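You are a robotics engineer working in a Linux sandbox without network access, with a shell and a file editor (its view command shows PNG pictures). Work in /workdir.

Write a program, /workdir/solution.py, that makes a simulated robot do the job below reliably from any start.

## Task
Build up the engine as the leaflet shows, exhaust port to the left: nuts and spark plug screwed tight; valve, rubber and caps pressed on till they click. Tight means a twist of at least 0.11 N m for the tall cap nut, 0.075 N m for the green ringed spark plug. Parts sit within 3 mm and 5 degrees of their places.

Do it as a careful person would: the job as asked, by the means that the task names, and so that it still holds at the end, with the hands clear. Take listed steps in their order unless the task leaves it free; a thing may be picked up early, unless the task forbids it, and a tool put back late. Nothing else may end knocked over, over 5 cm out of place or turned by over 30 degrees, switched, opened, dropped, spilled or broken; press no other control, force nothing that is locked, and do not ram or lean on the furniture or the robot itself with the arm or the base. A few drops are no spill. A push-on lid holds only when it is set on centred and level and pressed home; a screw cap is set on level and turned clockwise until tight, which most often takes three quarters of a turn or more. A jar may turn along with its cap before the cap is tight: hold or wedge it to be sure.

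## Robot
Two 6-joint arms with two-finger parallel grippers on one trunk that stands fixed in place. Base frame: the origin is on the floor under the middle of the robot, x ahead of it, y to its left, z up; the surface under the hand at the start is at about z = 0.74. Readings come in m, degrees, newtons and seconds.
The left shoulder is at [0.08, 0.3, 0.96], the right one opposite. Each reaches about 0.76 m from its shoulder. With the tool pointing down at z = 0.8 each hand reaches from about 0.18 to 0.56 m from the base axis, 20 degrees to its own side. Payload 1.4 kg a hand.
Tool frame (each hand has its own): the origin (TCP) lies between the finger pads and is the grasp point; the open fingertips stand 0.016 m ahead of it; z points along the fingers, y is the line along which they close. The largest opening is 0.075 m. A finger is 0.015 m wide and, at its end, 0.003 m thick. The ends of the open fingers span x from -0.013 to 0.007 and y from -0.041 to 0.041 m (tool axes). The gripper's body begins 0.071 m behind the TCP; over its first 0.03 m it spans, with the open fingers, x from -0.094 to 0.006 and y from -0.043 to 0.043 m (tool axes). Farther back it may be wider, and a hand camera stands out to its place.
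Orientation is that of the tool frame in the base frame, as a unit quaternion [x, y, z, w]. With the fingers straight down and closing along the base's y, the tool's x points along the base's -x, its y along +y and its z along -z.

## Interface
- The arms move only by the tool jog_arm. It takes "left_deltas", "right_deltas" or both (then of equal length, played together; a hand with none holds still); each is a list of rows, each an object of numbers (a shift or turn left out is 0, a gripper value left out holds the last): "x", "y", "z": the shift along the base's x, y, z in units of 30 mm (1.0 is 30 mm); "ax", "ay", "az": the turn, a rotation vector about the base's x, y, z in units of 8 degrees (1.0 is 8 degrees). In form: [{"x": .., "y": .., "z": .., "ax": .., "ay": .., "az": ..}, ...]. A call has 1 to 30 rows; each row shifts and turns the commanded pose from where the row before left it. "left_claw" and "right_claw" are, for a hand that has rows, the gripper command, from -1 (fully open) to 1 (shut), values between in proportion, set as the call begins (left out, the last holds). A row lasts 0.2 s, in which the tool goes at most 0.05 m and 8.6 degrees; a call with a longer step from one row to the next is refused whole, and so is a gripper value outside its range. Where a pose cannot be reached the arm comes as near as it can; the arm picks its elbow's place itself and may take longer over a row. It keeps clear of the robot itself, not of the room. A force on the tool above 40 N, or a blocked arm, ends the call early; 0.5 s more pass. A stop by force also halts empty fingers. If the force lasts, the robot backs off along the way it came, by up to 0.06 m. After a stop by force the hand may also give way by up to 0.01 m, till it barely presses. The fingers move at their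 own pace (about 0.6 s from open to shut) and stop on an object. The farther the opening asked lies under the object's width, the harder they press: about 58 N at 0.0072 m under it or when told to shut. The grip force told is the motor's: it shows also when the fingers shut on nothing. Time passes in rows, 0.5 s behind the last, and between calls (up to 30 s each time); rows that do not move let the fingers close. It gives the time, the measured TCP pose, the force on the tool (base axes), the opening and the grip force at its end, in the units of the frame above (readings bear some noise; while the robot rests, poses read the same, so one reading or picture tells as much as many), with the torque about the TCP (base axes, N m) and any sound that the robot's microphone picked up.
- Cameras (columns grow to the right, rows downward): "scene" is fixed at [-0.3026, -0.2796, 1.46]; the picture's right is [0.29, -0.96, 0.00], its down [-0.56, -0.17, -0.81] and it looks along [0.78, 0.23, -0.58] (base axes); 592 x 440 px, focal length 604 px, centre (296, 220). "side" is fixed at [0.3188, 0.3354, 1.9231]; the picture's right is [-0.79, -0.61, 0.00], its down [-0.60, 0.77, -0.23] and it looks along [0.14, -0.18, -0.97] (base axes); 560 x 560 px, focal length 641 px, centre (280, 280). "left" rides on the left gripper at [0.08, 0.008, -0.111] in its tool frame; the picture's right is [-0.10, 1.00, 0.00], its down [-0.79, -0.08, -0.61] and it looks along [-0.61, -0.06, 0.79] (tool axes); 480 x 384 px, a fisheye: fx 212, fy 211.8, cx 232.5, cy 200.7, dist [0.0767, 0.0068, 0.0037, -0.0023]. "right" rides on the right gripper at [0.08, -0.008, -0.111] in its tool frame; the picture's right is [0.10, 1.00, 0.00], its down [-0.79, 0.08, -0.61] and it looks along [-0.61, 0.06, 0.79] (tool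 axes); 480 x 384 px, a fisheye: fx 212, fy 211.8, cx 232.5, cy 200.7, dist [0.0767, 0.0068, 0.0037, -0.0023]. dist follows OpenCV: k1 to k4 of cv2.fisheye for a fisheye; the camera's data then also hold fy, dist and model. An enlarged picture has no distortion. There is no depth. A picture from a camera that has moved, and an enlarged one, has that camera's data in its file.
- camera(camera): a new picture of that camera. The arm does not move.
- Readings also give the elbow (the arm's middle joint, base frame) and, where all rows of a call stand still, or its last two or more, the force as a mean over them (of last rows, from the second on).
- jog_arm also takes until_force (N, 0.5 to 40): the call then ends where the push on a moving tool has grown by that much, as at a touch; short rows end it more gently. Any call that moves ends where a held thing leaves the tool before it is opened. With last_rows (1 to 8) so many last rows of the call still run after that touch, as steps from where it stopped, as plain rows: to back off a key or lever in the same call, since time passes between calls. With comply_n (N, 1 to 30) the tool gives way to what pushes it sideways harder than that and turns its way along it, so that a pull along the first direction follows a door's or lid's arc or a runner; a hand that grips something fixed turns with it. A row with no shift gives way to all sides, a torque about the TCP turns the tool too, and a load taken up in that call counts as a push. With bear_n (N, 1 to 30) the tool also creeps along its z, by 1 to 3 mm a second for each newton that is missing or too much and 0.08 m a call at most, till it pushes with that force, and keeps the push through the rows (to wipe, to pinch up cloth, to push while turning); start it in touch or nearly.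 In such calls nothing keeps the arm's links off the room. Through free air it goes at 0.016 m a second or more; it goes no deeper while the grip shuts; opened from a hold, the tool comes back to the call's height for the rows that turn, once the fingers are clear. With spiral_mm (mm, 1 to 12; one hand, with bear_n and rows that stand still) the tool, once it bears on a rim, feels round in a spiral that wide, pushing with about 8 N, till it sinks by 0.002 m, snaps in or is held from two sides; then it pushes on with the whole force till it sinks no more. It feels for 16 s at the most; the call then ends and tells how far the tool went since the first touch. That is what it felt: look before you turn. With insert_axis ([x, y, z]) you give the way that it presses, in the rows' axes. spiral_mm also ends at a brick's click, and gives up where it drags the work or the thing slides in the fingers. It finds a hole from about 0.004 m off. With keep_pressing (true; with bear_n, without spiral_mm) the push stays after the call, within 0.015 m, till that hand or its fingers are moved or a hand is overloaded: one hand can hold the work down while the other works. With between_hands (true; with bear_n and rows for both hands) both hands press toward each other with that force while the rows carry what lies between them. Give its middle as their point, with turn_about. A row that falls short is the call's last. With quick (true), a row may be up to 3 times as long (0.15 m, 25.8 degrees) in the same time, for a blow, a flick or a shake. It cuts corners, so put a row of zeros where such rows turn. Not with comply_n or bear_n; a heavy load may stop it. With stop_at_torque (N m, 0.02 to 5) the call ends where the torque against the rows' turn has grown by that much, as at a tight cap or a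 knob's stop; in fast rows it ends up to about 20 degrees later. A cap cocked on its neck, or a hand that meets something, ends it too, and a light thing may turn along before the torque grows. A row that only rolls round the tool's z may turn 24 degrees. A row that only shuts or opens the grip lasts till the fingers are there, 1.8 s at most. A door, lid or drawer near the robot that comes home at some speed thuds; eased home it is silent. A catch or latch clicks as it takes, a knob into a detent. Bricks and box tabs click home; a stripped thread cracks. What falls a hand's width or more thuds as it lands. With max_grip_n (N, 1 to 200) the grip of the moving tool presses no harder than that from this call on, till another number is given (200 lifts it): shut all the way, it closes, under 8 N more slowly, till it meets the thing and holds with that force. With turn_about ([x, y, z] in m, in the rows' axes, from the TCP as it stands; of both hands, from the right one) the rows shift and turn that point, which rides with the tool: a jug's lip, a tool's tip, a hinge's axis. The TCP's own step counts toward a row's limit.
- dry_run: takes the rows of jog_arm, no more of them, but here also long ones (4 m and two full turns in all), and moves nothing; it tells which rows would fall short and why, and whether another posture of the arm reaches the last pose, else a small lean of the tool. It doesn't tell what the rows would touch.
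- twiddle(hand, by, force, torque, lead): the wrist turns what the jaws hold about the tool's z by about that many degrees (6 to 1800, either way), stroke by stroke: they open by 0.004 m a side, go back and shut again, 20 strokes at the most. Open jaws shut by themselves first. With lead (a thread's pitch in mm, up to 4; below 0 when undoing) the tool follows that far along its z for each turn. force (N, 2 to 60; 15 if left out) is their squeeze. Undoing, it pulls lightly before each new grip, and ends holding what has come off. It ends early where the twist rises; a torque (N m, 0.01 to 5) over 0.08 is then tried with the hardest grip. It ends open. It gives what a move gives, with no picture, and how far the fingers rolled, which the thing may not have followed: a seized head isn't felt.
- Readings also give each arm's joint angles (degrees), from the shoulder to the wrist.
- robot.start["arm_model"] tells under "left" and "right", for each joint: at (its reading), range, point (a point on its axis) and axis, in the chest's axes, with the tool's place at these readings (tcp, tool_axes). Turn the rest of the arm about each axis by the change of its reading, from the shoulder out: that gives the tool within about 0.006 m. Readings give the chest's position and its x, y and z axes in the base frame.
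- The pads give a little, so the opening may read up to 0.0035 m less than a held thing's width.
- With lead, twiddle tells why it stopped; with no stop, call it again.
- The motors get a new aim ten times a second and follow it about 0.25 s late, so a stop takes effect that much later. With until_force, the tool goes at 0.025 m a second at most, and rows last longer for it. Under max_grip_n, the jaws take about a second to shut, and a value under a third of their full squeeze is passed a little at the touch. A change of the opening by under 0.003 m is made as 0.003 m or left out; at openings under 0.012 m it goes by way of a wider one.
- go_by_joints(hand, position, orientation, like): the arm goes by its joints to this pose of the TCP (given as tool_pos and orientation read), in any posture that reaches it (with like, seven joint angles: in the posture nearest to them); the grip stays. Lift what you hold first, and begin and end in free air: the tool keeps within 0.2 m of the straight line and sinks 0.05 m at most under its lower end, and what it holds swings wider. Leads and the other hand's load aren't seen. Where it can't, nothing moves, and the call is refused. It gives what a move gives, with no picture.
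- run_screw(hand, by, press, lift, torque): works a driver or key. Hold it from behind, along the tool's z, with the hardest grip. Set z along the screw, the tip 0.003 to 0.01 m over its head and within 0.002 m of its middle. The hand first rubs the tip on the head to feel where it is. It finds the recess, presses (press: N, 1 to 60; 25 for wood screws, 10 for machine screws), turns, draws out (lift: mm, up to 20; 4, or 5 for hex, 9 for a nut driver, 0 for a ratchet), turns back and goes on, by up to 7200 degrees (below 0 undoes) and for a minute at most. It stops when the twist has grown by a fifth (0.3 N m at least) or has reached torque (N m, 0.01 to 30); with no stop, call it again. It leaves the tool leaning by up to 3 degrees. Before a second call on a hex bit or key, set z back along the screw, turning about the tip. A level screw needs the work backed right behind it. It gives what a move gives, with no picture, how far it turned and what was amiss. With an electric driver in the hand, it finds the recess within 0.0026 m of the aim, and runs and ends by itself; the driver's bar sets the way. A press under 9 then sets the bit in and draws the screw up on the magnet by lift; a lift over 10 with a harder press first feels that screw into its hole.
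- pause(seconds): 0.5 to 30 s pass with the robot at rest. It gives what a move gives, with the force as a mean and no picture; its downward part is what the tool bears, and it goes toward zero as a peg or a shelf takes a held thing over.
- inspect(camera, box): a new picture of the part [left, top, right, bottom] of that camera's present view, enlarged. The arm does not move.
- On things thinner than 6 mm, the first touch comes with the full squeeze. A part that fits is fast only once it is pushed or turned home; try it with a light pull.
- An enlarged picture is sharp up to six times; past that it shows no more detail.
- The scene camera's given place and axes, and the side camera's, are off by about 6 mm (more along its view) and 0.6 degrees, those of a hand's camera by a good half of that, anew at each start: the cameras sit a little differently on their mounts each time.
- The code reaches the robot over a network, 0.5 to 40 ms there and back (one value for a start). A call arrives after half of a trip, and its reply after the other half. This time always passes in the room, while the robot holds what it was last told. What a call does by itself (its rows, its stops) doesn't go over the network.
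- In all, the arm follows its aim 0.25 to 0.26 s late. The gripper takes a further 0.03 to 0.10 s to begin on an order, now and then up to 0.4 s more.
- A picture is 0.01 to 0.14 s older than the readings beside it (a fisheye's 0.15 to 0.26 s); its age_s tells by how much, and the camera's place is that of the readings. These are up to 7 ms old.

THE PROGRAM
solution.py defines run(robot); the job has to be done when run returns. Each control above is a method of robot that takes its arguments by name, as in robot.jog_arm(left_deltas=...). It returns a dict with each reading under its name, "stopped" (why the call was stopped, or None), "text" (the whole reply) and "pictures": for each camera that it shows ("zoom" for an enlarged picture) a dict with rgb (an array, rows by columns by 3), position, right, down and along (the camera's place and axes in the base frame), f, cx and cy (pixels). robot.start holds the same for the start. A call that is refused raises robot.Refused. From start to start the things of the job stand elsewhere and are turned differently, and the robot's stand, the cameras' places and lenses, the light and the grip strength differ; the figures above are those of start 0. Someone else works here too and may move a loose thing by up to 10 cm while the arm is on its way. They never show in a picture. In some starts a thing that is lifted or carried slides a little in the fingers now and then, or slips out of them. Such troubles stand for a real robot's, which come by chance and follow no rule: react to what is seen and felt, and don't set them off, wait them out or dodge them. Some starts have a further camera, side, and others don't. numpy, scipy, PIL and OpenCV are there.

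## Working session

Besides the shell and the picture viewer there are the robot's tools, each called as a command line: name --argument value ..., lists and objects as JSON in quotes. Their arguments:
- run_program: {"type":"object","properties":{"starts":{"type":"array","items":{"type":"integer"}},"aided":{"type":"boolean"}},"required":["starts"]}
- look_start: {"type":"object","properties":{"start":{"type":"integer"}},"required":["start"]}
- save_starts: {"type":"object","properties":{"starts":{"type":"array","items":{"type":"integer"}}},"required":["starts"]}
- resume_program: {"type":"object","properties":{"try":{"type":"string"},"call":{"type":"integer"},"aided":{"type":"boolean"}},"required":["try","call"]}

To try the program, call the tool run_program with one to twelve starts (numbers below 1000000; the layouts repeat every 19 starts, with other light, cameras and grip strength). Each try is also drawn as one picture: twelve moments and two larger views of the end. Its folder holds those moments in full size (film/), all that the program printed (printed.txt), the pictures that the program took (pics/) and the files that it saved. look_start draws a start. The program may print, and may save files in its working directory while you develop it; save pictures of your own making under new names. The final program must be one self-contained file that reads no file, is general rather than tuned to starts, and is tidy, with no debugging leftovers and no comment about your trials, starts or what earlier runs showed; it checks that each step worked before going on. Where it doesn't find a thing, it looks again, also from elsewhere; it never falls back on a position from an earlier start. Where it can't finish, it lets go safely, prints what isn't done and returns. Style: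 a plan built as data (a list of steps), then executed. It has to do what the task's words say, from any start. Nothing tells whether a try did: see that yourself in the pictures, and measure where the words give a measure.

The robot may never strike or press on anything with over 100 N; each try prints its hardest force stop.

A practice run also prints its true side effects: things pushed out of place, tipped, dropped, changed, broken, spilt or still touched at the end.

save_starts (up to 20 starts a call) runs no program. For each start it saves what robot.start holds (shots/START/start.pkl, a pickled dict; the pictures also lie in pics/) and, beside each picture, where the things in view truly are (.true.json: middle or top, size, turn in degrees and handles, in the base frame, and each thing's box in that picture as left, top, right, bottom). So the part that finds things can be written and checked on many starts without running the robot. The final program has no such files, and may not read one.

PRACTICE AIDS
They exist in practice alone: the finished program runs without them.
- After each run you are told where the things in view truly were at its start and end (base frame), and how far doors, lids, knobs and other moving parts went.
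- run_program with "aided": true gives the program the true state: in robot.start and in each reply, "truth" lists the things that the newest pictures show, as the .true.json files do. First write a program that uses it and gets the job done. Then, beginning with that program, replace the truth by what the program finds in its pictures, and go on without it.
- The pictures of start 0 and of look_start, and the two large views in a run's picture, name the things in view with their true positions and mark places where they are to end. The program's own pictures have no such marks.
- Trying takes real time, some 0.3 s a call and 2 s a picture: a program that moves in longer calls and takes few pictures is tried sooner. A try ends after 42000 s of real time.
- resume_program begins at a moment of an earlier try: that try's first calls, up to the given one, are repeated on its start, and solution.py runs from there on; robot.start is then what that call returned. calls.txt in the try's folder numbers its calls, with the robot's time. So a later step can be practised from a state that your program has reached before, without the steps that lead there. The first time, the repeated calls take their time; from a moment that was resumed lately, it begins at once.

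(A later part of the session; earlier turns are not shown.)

```bash
cd /workdir; sed -n 300,570p src/g_parts.py
```

```text
                if cost < best:
                    best, self.openings[hold, spin] = cost, opening
            if least > 6 * MM or least < -9 * MM:
                break
        if best < np.inf:
            arrival = self.arm.clearance(path[-1:], self.openings[hold, spin], [self.part], table=False)
            best += (1.5 if self.taking else 3) * self.hidden(T, rise) + 3 * math.exp(-arrival / (6 * MM))
            best += 6 * math.exp(-self.arm.off_trunk(path, self.openings[hold, spin]) / (8 * MM))
        self.costs[hold, spin] += best
        self.openings[hold, spin] = max(self.openings[hold, spin], MM)

    def hidden(self, T, rise):
        """The share of the part that other things hide from the hand's camera, shortly before the hand is at a pose."""
        room, eye = self.arm.room, apply(T, self.arm.mount[:3, 3])
        ring = apply(self.T, self.kind.shape.middle) + level(polygon(0.5 * self.kind.shape.radius, 5), 0)
        covers = [body for body in room.bodies if body is not self.part] + [room.trunk]
        gate = max(norm(rise) - 0.022, 0) * unit(rise)
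        sights = [(eye + rise, ring), (eye + 0.4 * rise, ring)] if self.taking else [(eye + gate, ring + gate)]
        return np.mean([~unhidden(*sight, covers) for sight in sights])

    def confirm(self, hold):
        """Check the best spin for a hold against the things round about. Tells whether it already was."""
        spin = int(self.costs[hold].argmin())
        known = self.openings[hold, spin] > 0
        if not known:
            self.check(hold, spin)
        return known

    def cheapest(self):
        """The best of the holds; None if there is none."""
        while self.costs.min() < np.inf:
            hold = int(self.costs.min(1).argmin())
            if self.confirm(hold):
                return hold
        return None

    def best(self):
        """How the part that the arm has is best spun here; None if it cannot be brought here."""
        return None if self.cheapest() is None else self.kind.spins[self.costs.argmin()]


def awkwardness(arms, part, T):
    """What the best hold on a part would cost, if it lay at a pose."""
    stations = [Station(arm, part, T).screen() for arm in arms]
    return min([station.costs.min() for station in stations if station.cheapest() is not None], default=np.inf)


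def fingertips(point, rolls=(0,)):
    """Poses of the hand in which the lowest edge of the fingertips is at a point."""
    R = stance(*(a.ravel() * DEG for a in np.meshgrid(range(0, 360, 15), range(0, 60, 6), rolls)))
    edge = (16 * Z - [FINGER_EDGE, 2.5, 0] * np.clip(4 * R[:, 2], -1, 1)) * MM
    return poses_of(point - (R @ edge[..., None])[..., 0], R)


def steepness(poses):
    return 2 * (1 + poses[:, 2, 2])


def best_touch(arms, poses, costs, opening, skip, rise=HOVER, shift=np.zeros(3)):
    """The arm and the pose, out of these, that are the best for touching something and then going on by a shift."""
    options = []
    for arm in arms:
        ways = [rise * Z, 0.5 * rise * Z, 0, shift / 2, shift]
        q, room = arm.linkage.readings(np.array([poses_of(poses[:, :3, 3] + way, poses[:, :3, :3]) for way in ways]))
        cost = costs + strain(q[2], room.min(0))
        options += [(cost[k], arm, poses[k], q[:, k]) for k in np.flatnonzero(cost < np.inf)]
    best = np.inf, None, None
    for cost, arm, T, path in sorted(options, key=lambda option: option[0]):
        if cost > best[0]:
            break
        least = arm.clearance(path, opening, skip)
        if least > 0.3 * MM and cost + 2 * math.exp(-least / (2.5 * MM)) < best[0]:
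            best = cost + 2 * math.exp(-least / (2.5 * MM)), arm, T
    return best[1:]


class Move:
    """One arm's way to take a part at one station and to put it down at another."""

    def __init__(self, source, target, hold):
        self.arm, self.final, self.hold, self.width = source.arm, not target.taking, hold, source.widths[hold]
        first, second = (int(station.costs[hold].argmin()) for station in (source, target))
        self.grasp, self.skew = inv(source.T) @ source.tool(hold, first), source.skews[first]
        self.opening, self.drag = source.openings[hold, first], source.kind.drags[hold]
        self.goal = target.tool(hold, second) @ inv(self.grasp @ inv(self.skew))


def on_bench(room, points):
    local = apply(inv(room.engine.T), points)[..., :2]
    inside = (local > np.add(BENCH[0], 0.025)) & (local < np.subtract(BENCH[1], 0.025))
    return (points[..., 0] > 0.21) & inside.all(-1)


def free_spots(room, arms, part):
    """Places where a part may be put down: some for each arm, and some for both. Gaskets go on their rack."""
    racks = [body for body in room.bodies if part.kind.lift and getattr(body, "kind", None) is RACK]
    others = [body for body in room.bodies if body is not part and body not in racks]
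    spots = [apply(rack.T, (x, 0, part.kind.lift)) for rack in racks for x in np.linspace(-0.075, 0.075, 7)]
    spots = [(spot, min(body.shape.gap(apply(inv(body.world()), spot[None]), np.zeros(1)) for body in others) - 0.05) for spot in spots]
    if any(free > 0 for _, free in spots):
        return [(spot, free) for spot, free in spots if free > 0]
    grid = np.array(list(itertools.product(*(np.arange(a + 0.04, b - 0.04, 0.012) for a, b in zip(*BENCH)))))
    points = apply(room.engine.T, level(grid, 0))
    free = np.min([points @ wall[:3] + wall[3] for wall in room.walls] + [grid[:, 1] - BENCH[0][1] - 0.01], axis=0)
    for body in room.bodies:
        if body is not part:
            hull = ConvexHull(apply(body.world(), body.shape.corners)[:, :2]).equations
            free = np.minimum(free, (points[:, :2] @ hull[:, :2].T + hull[:, 2]).max(1))
    free -= part.shape.radius * 0.8
    reaches = [np.linalg.norm((points - arm.linkage.foot)[:, :2], axis=1) for arm in arms]
    unfit, spots = (free < 0.006) | (points[:, 0] < 0.2 + part.shape.radius), []
    for reach in [np.max(reaches, 0), *reaches] * 5:
        worth = np.where(unfit | (reach > 0.66), -np.inf, np.minimum(free, 0.04) / 0.04 - ((reach - 0.42) / 0.17) ** 2)
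        if worth.max() > -np.inf:
            spots.append((points[worth.argmax()], free[worth.argmax()]))
            unfit |= np.linalg.norm(points - spots[-1][0], axis=1) < 0.045
    return spots


def stopovers(room, arms, part):
    """Poses in which a part may be left between two holds, each with its cost. One that stands on its head
    may be let go so far tipped over that it falls on its side."""
    rests = part.kind.rests + [tipped(part.shape, 108)] * int(part.T[2, 2] < -0.9)
    for spot, free in free_spots(room, arms, part):
        for rest in rests:
            for T in part.kind.turned(rest, 30 * DEG):
                yield shifted(T, spot), REGRASP_COST + 2 * math.exp(-free / 0.015)


def way_down(arm):
    """The pose in which an arm best sets its load on the bench, however it holds it."""
    part, balls, options = arm.load, hand_balls(arm.opening + 2 * MARGINS[-1]), []
    for spot, free in free_spots(arm.room, [arm], part)[:6]:
        yaw, pitch, roll = (a.ravel() * DEG for a in np.meshgrid(range(-90, 91, 30), range(-30, 91, 8), range(-180, 180, 15)))
        T = poses_of(np.zeros(3), stance(heading(spot - arm.linkage.foot) + yaw, pitch, roll))
        load = T @ part.T
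        lowest = (load[:, 2, :3] @ part.shape.corners.T).min(1) + load[:, 2, 3]
        fall = np.maximum(lowest - (T[:, 2, :3] @ balls[:, :3].T - balls[:, 3]).min(1), 0)
        T[:, :3, 3] = spot - (load @ np.r_[part.shape.middle, 1])[:, :3] * [1, 1, 0] + np.outer(fall - lowest, Z)
        tilt = np.arccos(np.minimum(load[:, 2, :3] @ part.kind.ups.T, 1).max(1))
        cost = strain(*arm.linkage.readings(T)) + tilt / (8 * DEG) + fall / (3 * MM) + 2 * math.exp(-free / 0.015)
        options += [(cost[k], T[k]) for k in np.argsort(cost)[:60] if cost[k] < np.inf]
    for _, T in sorted(options, key=lambda option: option[0]):
        path, room = arm.linkage.readings(np.array([T, shifted(T, HOVER * Z)]))
        if room.min() > 2 * DEG and arm.clearance(path, arm.opening + 0.012, [part], table=False) > 2 * MM:
            return T @ part.T
    raise Trouble(f"there is no room to put the {part.name} down")


def cheapest_way(stations, tolls, goals, most):
    """The cheapest chain of moves from the first station of an arm to its goal, and its cost."""
    costs = np.array([[station.costs.min(1) for station in row] for row in stations])
    while True:
        rested, layers, ends = np.r_[0, np.full(len(tolls) - 1, np.inf)], [], []
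        for _ in range(most):
            taken = rested[:, None] + costs
            put = (taken.min(1)[:, None] + costs).transpose(1, 0, 2).reshape(len(tolls), -1)
            ends.append(taken.min(1) + [goal.costs.min(1) for goal in goals])
            layers.append((taken.argmin(1), put.argmin(1)))
            rested = put.min(1) + tolls
        if np.min(ends) == np.inf:
            return [], np.inf
        last, side, hold = np.unravel_index(np.argmin(ends), np.shape(ends))
        target, chain, sure = goals[side], [], True
        for layer in range(last, -1, -1):
            node = layers[layer][0][side, hold]
            chain.insert(0, (stations[side][node], target, hold))
            sure &= stations[side][node].confirm(hold) & target.confirm(hold)
            costs[side, node, hold] = stations[side][node].costs[hold].min()
            if target in stations[side]:
                costs[side, stations[side].index(target), hold] = target.costs[hold].min()
            if layer:
                side, hold = divmod(layers[layer - 1][1][node], costs.shape[2])
                target = stations[side][node]
        if sure:
            return [Move(*link) for link in chain], float(np.min(ends))


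def plan_moves(arms, part, goals):
    """The moves that bring a part to a goal: at once if that is easy, else by putting it down on the way."""
    stations = [[Station(arm, part, part.T).screen()] for arm in arms]
    moves, cost = cheapest_way(stations, [np.inf], goals, 1)
    if cost > REGRASP_COST + 1.5:
        stops = [(T, toll) for T, toll in stopovers(arms[0].room, arms, part) if norm(gap(T, part.T) * SPAN) > 0.015]
        tolls = [np.inf] + [toll for _, toll in stops]
        for arm, row in zip(arms, stations):
            row += [Station(arm, part, T) for T, _ in stops]
        moves, cost = cheapest_way(stations, tolls, goals, 4)
        if cost > 2 * REGRASP_COST + 3 and not part.shape.bore:
            for arm, row in zip(arms, stations):
                row[0] = Station(arm, part, part.T, skews=ASKEW).screen()
            moves, cost = cheapest_way(stations, tolls, goals, 4)
    return moves, cost


def remoteness(arms, T):
    """How far a pose is beyond the easy reach of the arms."""
    return max(min(norm((T[:3, 3] - arm.linkage.foot)[:2]) for arm in arms) - 0.64, 0)


def plan_drag(arm, part):
    """The move by which an arm takes hold of a part to slide it, or None."""
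    station = Station(arm, part, part.T, skews=skews_by(range(-42, 43, 7), range(-49, 50, 7)), dragging=True).screen()
    hold = station.cheapest()
    return None if hold is None else Move(station, station, hold)


def hooks(part):
    """Poses in which the shut fingers lie across an outer fin of the head, their tips behind it, and what each costs."""
    R = stance(*(a.ravel() * DEG for a in np.meshgrid(np.arange(-30, 31, 10) + [[0], [180]], range(42, 70, 3), range(-60, 61, 15))))
    past, side = np.minimum(17 / np.abs(R[:, 0, 2]), -15 / R[:, 2, 2]), np.clip(4 * R[:, 2, 1], -1, 1)
    edge = np.c_[np.full(len(R), FINGER_EDGE), -side * (2.8 + 0.175 * past), 16 - past]
    crest = np.sign(R[:, :1, 2]) * -41.5 * X + 32 * Z
    slope = -R[:, 2, 2] - 0.175 * np.abs(R[:, 2, 1])
    return part.T @ poses_of((crest - (R @ edge[..., None])[..., 0]) * MM, R), 1 / slope + 2 * R[:, 1, 2] ** 2


def plan_rake(arms, part, tried):
    """The arm and the pose with which the fingertips rest on a part, and the shift that takes it into the open; or None.

    The head is too heavy for that, and is drawn by a fin. Shifts like those that have been tried are the less likely to help."""
    room, skin, options = arms[0].room, carried(part.T, part.shape.skin), []
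    poses = fingertips(np.r_[part.centre()[:2], skin[:, 2].max()], range(-90, 91, 30))
    costs, lengths, ways = steepness(poses) + abs(poses[:, 2, 1]), (0.015, 0.025, 0.035, 0.05), level(polygon(1.0, 24), 0)
    if part.kind is HEAD:
        (poses, costs), lengths, ways = hooks(part), np.arange(0.025, 0.16, 0.01), ways[np.abs(ways @ part.T[:3, 0]) > 0.85]
    if best_touch(arms, poses, costs, 0.0, [part])[0] is None:
        return None
    least = min(room.clearance(skin + [0, 0, MM, 0], [part], table=False), MM) - MM
    for length, way in itertools.product(lengths, ways):
        passed = skin + np.outer(np.linspace(0.2, 1, 5), np.r_[length * way, 0])[:, None] + [0, 0, MM, 0]
        T = room.dropped(part.shape, shifted(part.T, length * way))
        if room.clearance(passed, [part], table=False) > least and on_bench(room, T[:3, 3]):
            free = room.clearance(passed[-1], [part], table=False)
            cost = min(awkwardness(arms, part, T), 9) + 3 * math.exp(-free / 0.01) + 20 * length + 60 * remoteness(arms, T)
            options.append((cost + sum(math.exp(-(angle(way, shift) / 0.3) ** 2) for shift in tried), length * way))
    for _, shift in sorted(options, key=lambda option: option[0]):
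        backward = np.where((poses[:, :3, 2] @ shift < 0) | (part.kind is not HEAD), 0, np.inf)
        arm, T = best_touch(arms, poses, costs + backward, 0.0, [part], shift=shift)
        if arm is not None:
            return arm, T, shift
    return None


def way_nearer(arm, part):
    """The motions that slide a part, which the hand has hold of, to an easy reach with its y towards the shoulder."""
    centre, shares, options = part.centre(), np.linspace(0, 1, 7)[1:], []
    rim = np.c_[level(np.vstack([polygon(0.05, 12), [0, 0]]), -0.002), np.full(13, 0.013)]
    for length, way in itertools.product(np.arange(0.03, 0.26, 0.02), level(polygon(1.0, 36), 0)):
        out = centre + length * way - arm.linkage.foot
        balls = rim + np.c_[centre + length * np.outer(np.linspace(0.2, 1, 9), way), np.zeros(9)][:, None]
        free = arm.room.clearance(balls, [part], table=False) if norm(out[:2]) < 0.72 else -1
        for twist in np.arange(-90, 91, 10) * DEG if free > 0 else ():
            askew = wrap(heading(part.T[:3, 1]) + twist - heading(out), math.pi)
            cost = ((norm(out[:2]) - 0.52) / 0.07) ** 2 + (askew / 0.5) ** 2 + twist ** 2 + 4 * length
            options.append((cost + 3 * math.exp(-free / 0.012), length * way, twist))
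    for _, shift, twist in sorted(options, key=lambda option: option[0]):
        motions = np.array([shifted(about(centre, rot(Z * twist * share)), shift * share) for share in shares])
        path, room = arm.postures(motions @ arm.hand.T)
        if room[0] > 0 and room[1:].min() > 4 * DEG and arm.clearance(path[1:], 0.02, [part], table=False) > 2 * MM:
            return motions
    raise Trouble(f"there is no room to slide the {part.name}")


def plan_aside(arms, part):
    """The move that takes a part to a free spot, or None."""
    stations = [[Station(arm, part, part.T).screen()] for arm in arms]
    ways = [(toll, *cheapest_way(stations, [np.inf], [Station(arm, part, T) for arm in arms], 1))
            for T, toll in stopovers(arms[0].room, arms, part) if norm(T[:3, 3] - part.T[:3, 3]) > 0.06]
    moves = min(ways, key=lambda way: way[0] + way[2], default=(0, [], 0))[1]
    return moves[0] if moves else None
```

```bash
cd /workdir; cat src/c_vision.py
```

```text
# ---------------------------------------------------------------- fitting shapes to pictures

class Frame:
    """A pose within a parent frame, with what is known of it before a fit."""

    fuzz = 0.05  # by how many pixels its outline may seem too large or too small

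    def __init__(self, T, parent=None, shape=None):
        self.T, self.parent, self.shape = T.copy(), parent, shape
        self.prior, self.info, self.spread = self.T, np.zeros((6, 6)), np.zeros((6, 6))

    def world(self):
        return self.T if self.parent is None else self.parent.world() @ self.T

    def chain(self):
        return [self] + ([] if self.parent is None else self.parent.chain())

    def doubt(self, shift, turn_by, axes=None):
        """Take the pose as known to these standard deviations, along its own axes or the given ones."""
        sigma = np.r_[np.broadcast_to(shift, 3), np.broadcast_to(turn_by, 3)]
        R = np.eye(3) if axes is None else axes.T @ self.world()[:3, :3]
        both = np.kron(np.eye(2), R)
        self.prior, self.info = self.T.copy(), both.T @ np.diag(sigma ** -2.0) @ both
        return self


def tint(rgb):
    """Redness, yellowness and brightness, all as logarithms."""
    r, g, b = np.moveaxis(np.log(np.asarray(rgb, np.float32) + 8), -1, 0)
    return np.stack([r - g, g - b, (r + g + b) / 3], -1)


class View:
    """A pinhole picture, taken from a frame whose axes are right, down and along."""

    def __init__(self, picture, frame):
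        self.rgb, self.frame = picture["rgb"], frame
        self.f, self.centre = float(picture["f"]), np.array([picture["cx"], picture["cy"]]) - 0.5
        self.size = np.array(self.rgb.shape[1::-1])
        self.maps, self.covers = {}, []

    @property
    @functools.lru_cache(maxsize=6)
    def soft(self):
        return cv2.GaussianBlur(self.rgb.astype(np.float32), (0, 0), 0.7)

    def eye(self):
        return self.frame.world()[:3, 3]

    def project(self, points):
        p = apply(inv(self.frame.world()), points)
        return p[..., :2] / np.maximum(p[..., 2:], 1e-3) * self.f + self.centre

    def inside(self, pixels, border=3):
        return np.all((pixels >= border) & (pixels < self.size - 1 - border), axis=-1)

    def tints(self, points, covers):
        """The colours at those of the points that are in sight."""
        points = points[self.inside(self.project(points))]
        columns, rows = np.round(self.project(points[unhidden(self.eye(), points, covers)])).astype(int).T
        return tint(self.soft[rows, columns])

    def ray(self, pixels):
        flat = (np.asarray(pixels, float) - self.centre) / self.f
        return unit(np.concatenate([flat, np.ones_like(flat[..., :1])], -1)) @ self.frame.world()[:3, :3].T

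    def on_level(self, pixels, z):
        ray = self.ray(pixels)
        return self.eye() + ray * (z - self.eye()[2]) / np.minimum(ray[..., 2:], -1e-3)

    def pixel_size(self, point):
        return float(apply(inv(self.frame.world()), point)[2]) / self.f

    def normals(self, points, along):
        """Pixels of edge points, the normals there, and how squarely each edge is seen."""
        pixels = self.project(points)
        step = self.project(points + along * 1e-4) - pixels
        square = np.linalg.norm(np.cross(unit(points - self.eye()), along), axis=1)
        return pixels, unit(step) @ np.array([[0.0, 1], [-1, 0]]), square

    def steps(self, pixels, normals, reach):
        """The offsets and strengths of colour steps along each normal."""
        offsets = np.arange(-reach - 2, reach + 3, dtype=np.float32)
        profile = 0
        for side in (-1.2, 0, 1.2):
            centre = pixels + side * normals[:, ::-1] * [1, -1]
            grid = (centre[:, None] + offsets[None, :, None] * normals[:, None]).astype(np.float32)
            profile = profile + cv2.remap(self.soft, grid, None, cv2.INTER_LINEAR,
                                          borderMode=cv2.BORDER_REPLICATE) / 3
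        change = np.linalg.norm(profile[:, 2:] - profile[:, :-2], axis=2)
        before, peak, after = change[:, :-2], change[:, 1:-1], change[:, 2:]
        is_peak = (peak > before) & (peak >= after)
        exact = offsets[2:-2] + 0.5 * (after - before) / np.maximum(2 * peak - before - after, 1e-3) * is_peak
        contrast = np.maximum(peak - 2.5, 0) / (profile[:, 2:-2].mean(2) + 40)
        strength = is_peak * contrast / (contrast + 0.06)
        best = np.argsort(-strength, axis=1)[:, :6]
        return np.take_along_axis(exact, best, 1), np.take_along_axis(strength, best, 1)

    def edge_maps(self, shrink):
        """How strongly an edge of each of eight directions lies at or next to each pixel."""
        if shrink not in self.maps:
            small = cv2.resize(self.soft, None, fx=1 / shrink, fy=1 / shrink, interpolation=cv2.INTER_AREA)
            gx, gy = (cv2.Sobel(small, cv2.CV_32F, k, 1 - k) / 4 for k in (1, 0))
            xx, xy, yy = (np.einsum("ijk,ijk->ij", a, b) for a, b in ((gx, gx), (gx, gy), (gy, gy)))
            contrast = np.maximum(np.sqrt(xx + yy) - 3, 0) / (small.mean(2) + 40)
            strength = contrast / (contrast + 0.1) / (xx + yy + 1e-3) ** 3
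            maps = []
            for c, s in polygon(1.0, 16)[:8].astype(np.float32):
                response = strength * (c * c * xx + 2 * c * s * xy + s * s * yy) ** 3
                maps.append(cv2.GaussianBlur(response, (0, 0), 0.7))
            self.maps[shrink] = maps
        return self.maps[shrink]


def unhidden(eye, points, covers, owner=None):
    """Which of the points the covering bodies leave in sight."""
    seen = np.ones(len(points), bool)
    for body in covers:
        if not seen.any():
            break
        back = inv(body.world())
        grow = -0.25 * MM if body is owner else getattr(body, "halo", -0.25 * MM)
        seen[seen] = ~body.shape.hides(apply(back, eye), apply(back, points[seen]), grow)
    return seen


def past_balls(eye, points, balls):
    """Which of the points these balls (rows of x, y, z and radius) leave in sight."""
    rays, ways = unit(points - eye)[:, None], balls[:, :3] - eye
    along = np.maximum(np.sum(rays * ways, -1, keepdims=True), 0)
    return np.all(np.linalg.norm(ways - along * rays, axis=-1) > 1.3 * balls[:, 3], axis=1)


def visible(view, body, covers, most, border=4):
    """The edge points of a body that a view shows: their numbers, points and directions in its frame."""
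    T = body.world()
    points, along, exists = body.shape.outline(apply(inv(T), view.eye()))
    pixels, _, square = view.normals(apply(T, points), along @ T[:3, :3].T)
    keep = np.flatnonzero(exists & view.inside(pixels, border) & (square > 0.3))
    keep = keep[thinned(len(keep), 3 * most)]
    covers = [body] + [c for c in dict.fromkeys(view.covers + list(covers)) if c is not body]
    keep = keep[unhidden(view.eye(), apply(T, points[keep]), covers, body)]
    keep = keep[thinned(len(keep), most)]
    return keep, points[keep], along[keep]


def thinned(count, most):
    return np.sort(np.argsort(np.arange(count) * 0.618034 % 1)[:most])


class Trace:
    """The edges of one body in one view, with the colour steps found near them."""

    def __init__(self, view, body, covers, reach, most):
        self.view, self.body = view, body
        self.numbers, self.points, along = visible(view, body, covers, most)
        T = body.world()
        self.pixels, self.normals, _ = view.normals(apply(T, self.points), along @ T[:3, :3].T)
        self.offsets = self.strengths = np.zeros((0, 1))
        self.swell, self.outward, self.reach = 0.0, np.zeros(0), 4
        if len(self.points):
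            grain = view.pixel_size(apply(T, self.points.mean(0)))
            self.reach = int(np.clip(reach / max(grain, 1e-5), 4, 36))
            self.offsets, self.strengths = view.steps(self.pixels, self.normals, self.reach)
            spokes = self.pixels - self.pixels.mean(0)
            self.outward = np.sum(spokes * self.normals, 1) / (np.linalg.norm(spokes, axis=1).mean() + 1)

    def match(self, sigma):
        """The distance from each edge point to its likeliest step, and the belief in that step."""
        moved = np.sum((self.view.project(apply(self.body.world(), self.points)) - self.pixels) * self.normals, 1)
        errors = self.offsets - (moved + self.swell * self.outward)[:, None]
        belief = self.strengths * np.exp(-0.5 * (errors / sigma) ** 2)
        best = belief.argmax(1)[:, None]
        return np.take_along_axis(errors, best, 1)[:, 0], np.take_along_axis(belief, best, 1)[:, 0]

    def pull(self):
        """The world points, and how a shift of each moves its pixel along the normal."""
        world = apply(self.body.world(), self.points)
        camera = self.view.frame.world()
        p = apply(inv(camera), world)
        slope = np.c_[self.normals, -np.sum(self.normals * p[:, :2], 1) / p[:, 2]] * self.view.f / p[:, 2:]
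        return world, slope @ camera[:3, :3].T

    def jacobian(self, free):
        world, slope = self.pull()
        J = np.zeros((len(world), 6 * len(free)))
        for k, frame in enumerate(free):
            sign = (frame in self.body.chain()) - (frame in self.view.frame.chain())
            if sign:
                T = frame.world()
                J[:, 6 * k:6 * k + 6] = sign * np.c_[slope @ T[:3, :3], np.cross(world - T[:3, 3], slope) @ T[:3, :3]]
        return J


def fit(pairs, free, covers=(), reach=2.5 * MM, most=350):
    """Move the free frames till each (view, body) pair's edges lie on colour steps.

    Gives for each pair the share of its edge points that found a step, and how many there were."""
    size = 6 * len(free)
    for span, finest, shares in ((reach, 1.6, np.linspace(1, 0, 6)), (0, 0.8, (0.6, 0.4, 0.2, 0, 0))):
        traces = [Trace(view, body, covers, span, most) for view, body in pairs]
        for share in shares:
            total = np.diag(np.r_[np.zeros(size), [trace.body.fuzz ** -2 for trace in traces]])
            push = -total @ np.r_[np.zeros(size), [trace.swell for trace in traces]]
            for trace, column in zip(traces, np.eye(len(traces))):
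                if len(trace.points):
                    sigma = finest * (0.6 * trace.reach / finest) ** share
                    errors, belief = trace.match(sigma)
                    weight = belief / (belief + 0.25) / max(sigma, 1.0) ** 2 / (1 + len(errors) / 150)
                    J = np.hstack([trace.jacobian(free), np.outer(trace.outward, column)])
                    total += J.T @ (J * weight[:, None])
                    push += J.T @ (weight * errors)
            for k, frame in enumerate(free):
                own = slice(6 * k, 6 * k + 6)
                total[own, own] += frame.info
                push[own] -= frame.info @ between(frame.prior, frame.T)
            step = np.linalg.solve(total, push)
            for k, frame in enumerate(free):
                frame.T = nudge(frame.T, step[6 * k:6 * k + 6])
            for trace, change in zip(traces, step[size:]):
                trace.swell += change
    spread = np.linalg.inv(total)
    for k, frame in enumerate(free):
        frame.spread = spread[6 * k:6 * k + 6, 6 * k:6 * k + 6]
    return [(float(np.mean(np.minimum(t.match(1.2)[1] / 0.5, 1))) if len(t.points) else 0.0, len(t.points))
            for t in traces]


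def overall(results):
    """The match of all the pairs of a fit together."""
    return sum(match * edges for match, edges in results) / (sum(edges for _, edges in results) + 1)


def gather(layers, pixels, reach):
    """The mean of each pixel's layer round that pixel, for every shift up to reach."""
    total = np.zeros((2 * reach + 1,) * 2, np.float32)
    for layer, (u, v) in zip(layers, np.round(pixels).astype(int).tolist()):
        top, left = max(v - reach, 0), max(u - reach, 0)
        patch = layer[top:max(v + reach + 1, 0), left:max(u + reach + 1, 0)]
        top, left = top - v + reach, left - u + reach
        total[top:top + patch.shape[0], left:left + patch.shape[1]] += patch
    return total / max(len(pixels), 1)


def edge_scores(view, pixels, normals, shrink, reach):
    maps = view.edge_maps(shrink)
    direction = np.round(np.arctan2(normals[:, 1], normals[:, 0]) * 8 / math.pi).astype(int) % 8
    return gather([maps[d] for d in direction], (pixels + 0.5) / shrink - 0.5, reach)


def best_shift(scores, shrink):
    v, u = np.unravel_index(scores.argmax(), scores.shape)
    return float(scores[v, u]), (np.array([u, v]) - len(scores) // 2) * float(shrink)


def guesses(view, body, covers, motions, reach, shrink, keep=1, most=160):
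    """Try world motions of a body, each with every small shift in the picture.

    Gives the best ones: the score, the motion, and the turn about the eye that makes the shift."""
    found, T = [], body.world()
    _, points, along = visible(view, body, covers, most, border=-reach * shrink // 2)
    if len(points) < 8:
        return [(0.0, np.eye(4), np.eye(4))]
    for motion in motions:
        world = apply(motion @ T, points)
        pixels, normals, _ = view.normals(world, along @ (motion @ T)[:3, :3].T)
        score, shift = best_shift(edge_scores(view, pixels, normals, shrink, reach), shrink)
        middle = pixels.mean(0)
        found.append((score, motion, about(view.eye(), swing(view.ray(middle), view.ray(middle + shift)))))
    return sorted(found, key=lambda item: -item[0])[:keep]


def breadth(view, body):
    """The area that a body shows, by the square of its radius. A flat thing seen edge on would match any line."""
    outline = cv2.convexHull(view.project(apply(body.world(), body.shape.corners)).astype(np.float32))
    return cv2.contourArea(outline) * (view.pixel_size(body.centre()) / body.shape.radius) ** 2


def refind(view, body, covers, motions, slack, shift, turn_by, axes):
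    """Fit a body that may be off by some slack, or by one of the motions. Gives its match and its edge count.

    Shift and turn_by are the doubts along the axes."""
    start, centre, results = body.T.copy(), body.centre(), []
    pixels = slack / view.pixel_size(centre)
    shrink = max(2, round(pixels / 20))
    for _, motion, glance in guesses(view, body, covers, motions, max(round(pixels / shrink), 2), shrink, keep=2):
        ray, way = unit(apply(glance @ motion, centre) - view.eye()), centre - view.eye()
        far = np.sum((way @ axes) * (ray @ axes) / np.square(shift)) / np.sum(np.square(ray @ axes / shift))
        body.T = start
        move_frame(body, shifted(motion, view.eye() + far * ray - apply(motion, centre)))
        fit([(view, body)], [body.doubt(shift, turn_by, axes)], covers, reach=2 * MM + body.shape.radius / 20)
        match, edges = fit([(view, body)], [body], covers, MM)[0]
        results.append((match * min(breadth(view, body) / 0.3, 1), edges, body.T.copy()))
    match, edges, body.T = max(results, key=lambda result: result[0])
    return match, edges


def hunt(view, body, covers, pivot, axes, known, enough):
    """Fit a body that has slipped about a pivot from many first guesses, the later ones drawn round the best so far.

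    Gives its match; that of its present pose is known."""
    chance, start, best = np.random.default_rng(0), body.T.copy(), (known, body.T.copy())
    for count in range(240):
        body.T = (start if count < 100 or count % 3 == 0 else best[1]).copy()
        shift, turn_by = chance.normal(0, [[5 * MM, 1.5 * MM, 5 * MM], [5 * DEG, 10 * DEG, 4 * DEG]]) @ axes.T
        move_frame(body, shifted(about(pivot, rot(turn_by)), shift))
        match = refind(view, body, covers, [np.eye(4)], 0.008, np.array([4, 2, 4]) * MM, 4 * DEG, axes)[0]
        best = max(best, (match - 0.5 * norm(gap(start, body.T)[3:]) ** 2, body.T), key=lambda result: result[0])
        if best[0] > enough:
            break
    body.T = best[1]
    trace('hunt', count, best[0], G6(start, body.T))
    return best[0]


def move_frame(frame, motion):
    """Move a frame by a motion given in base axes."""
    frame.T = frame.T @ inv(frame.world()) @ motion @ frame.world()
```

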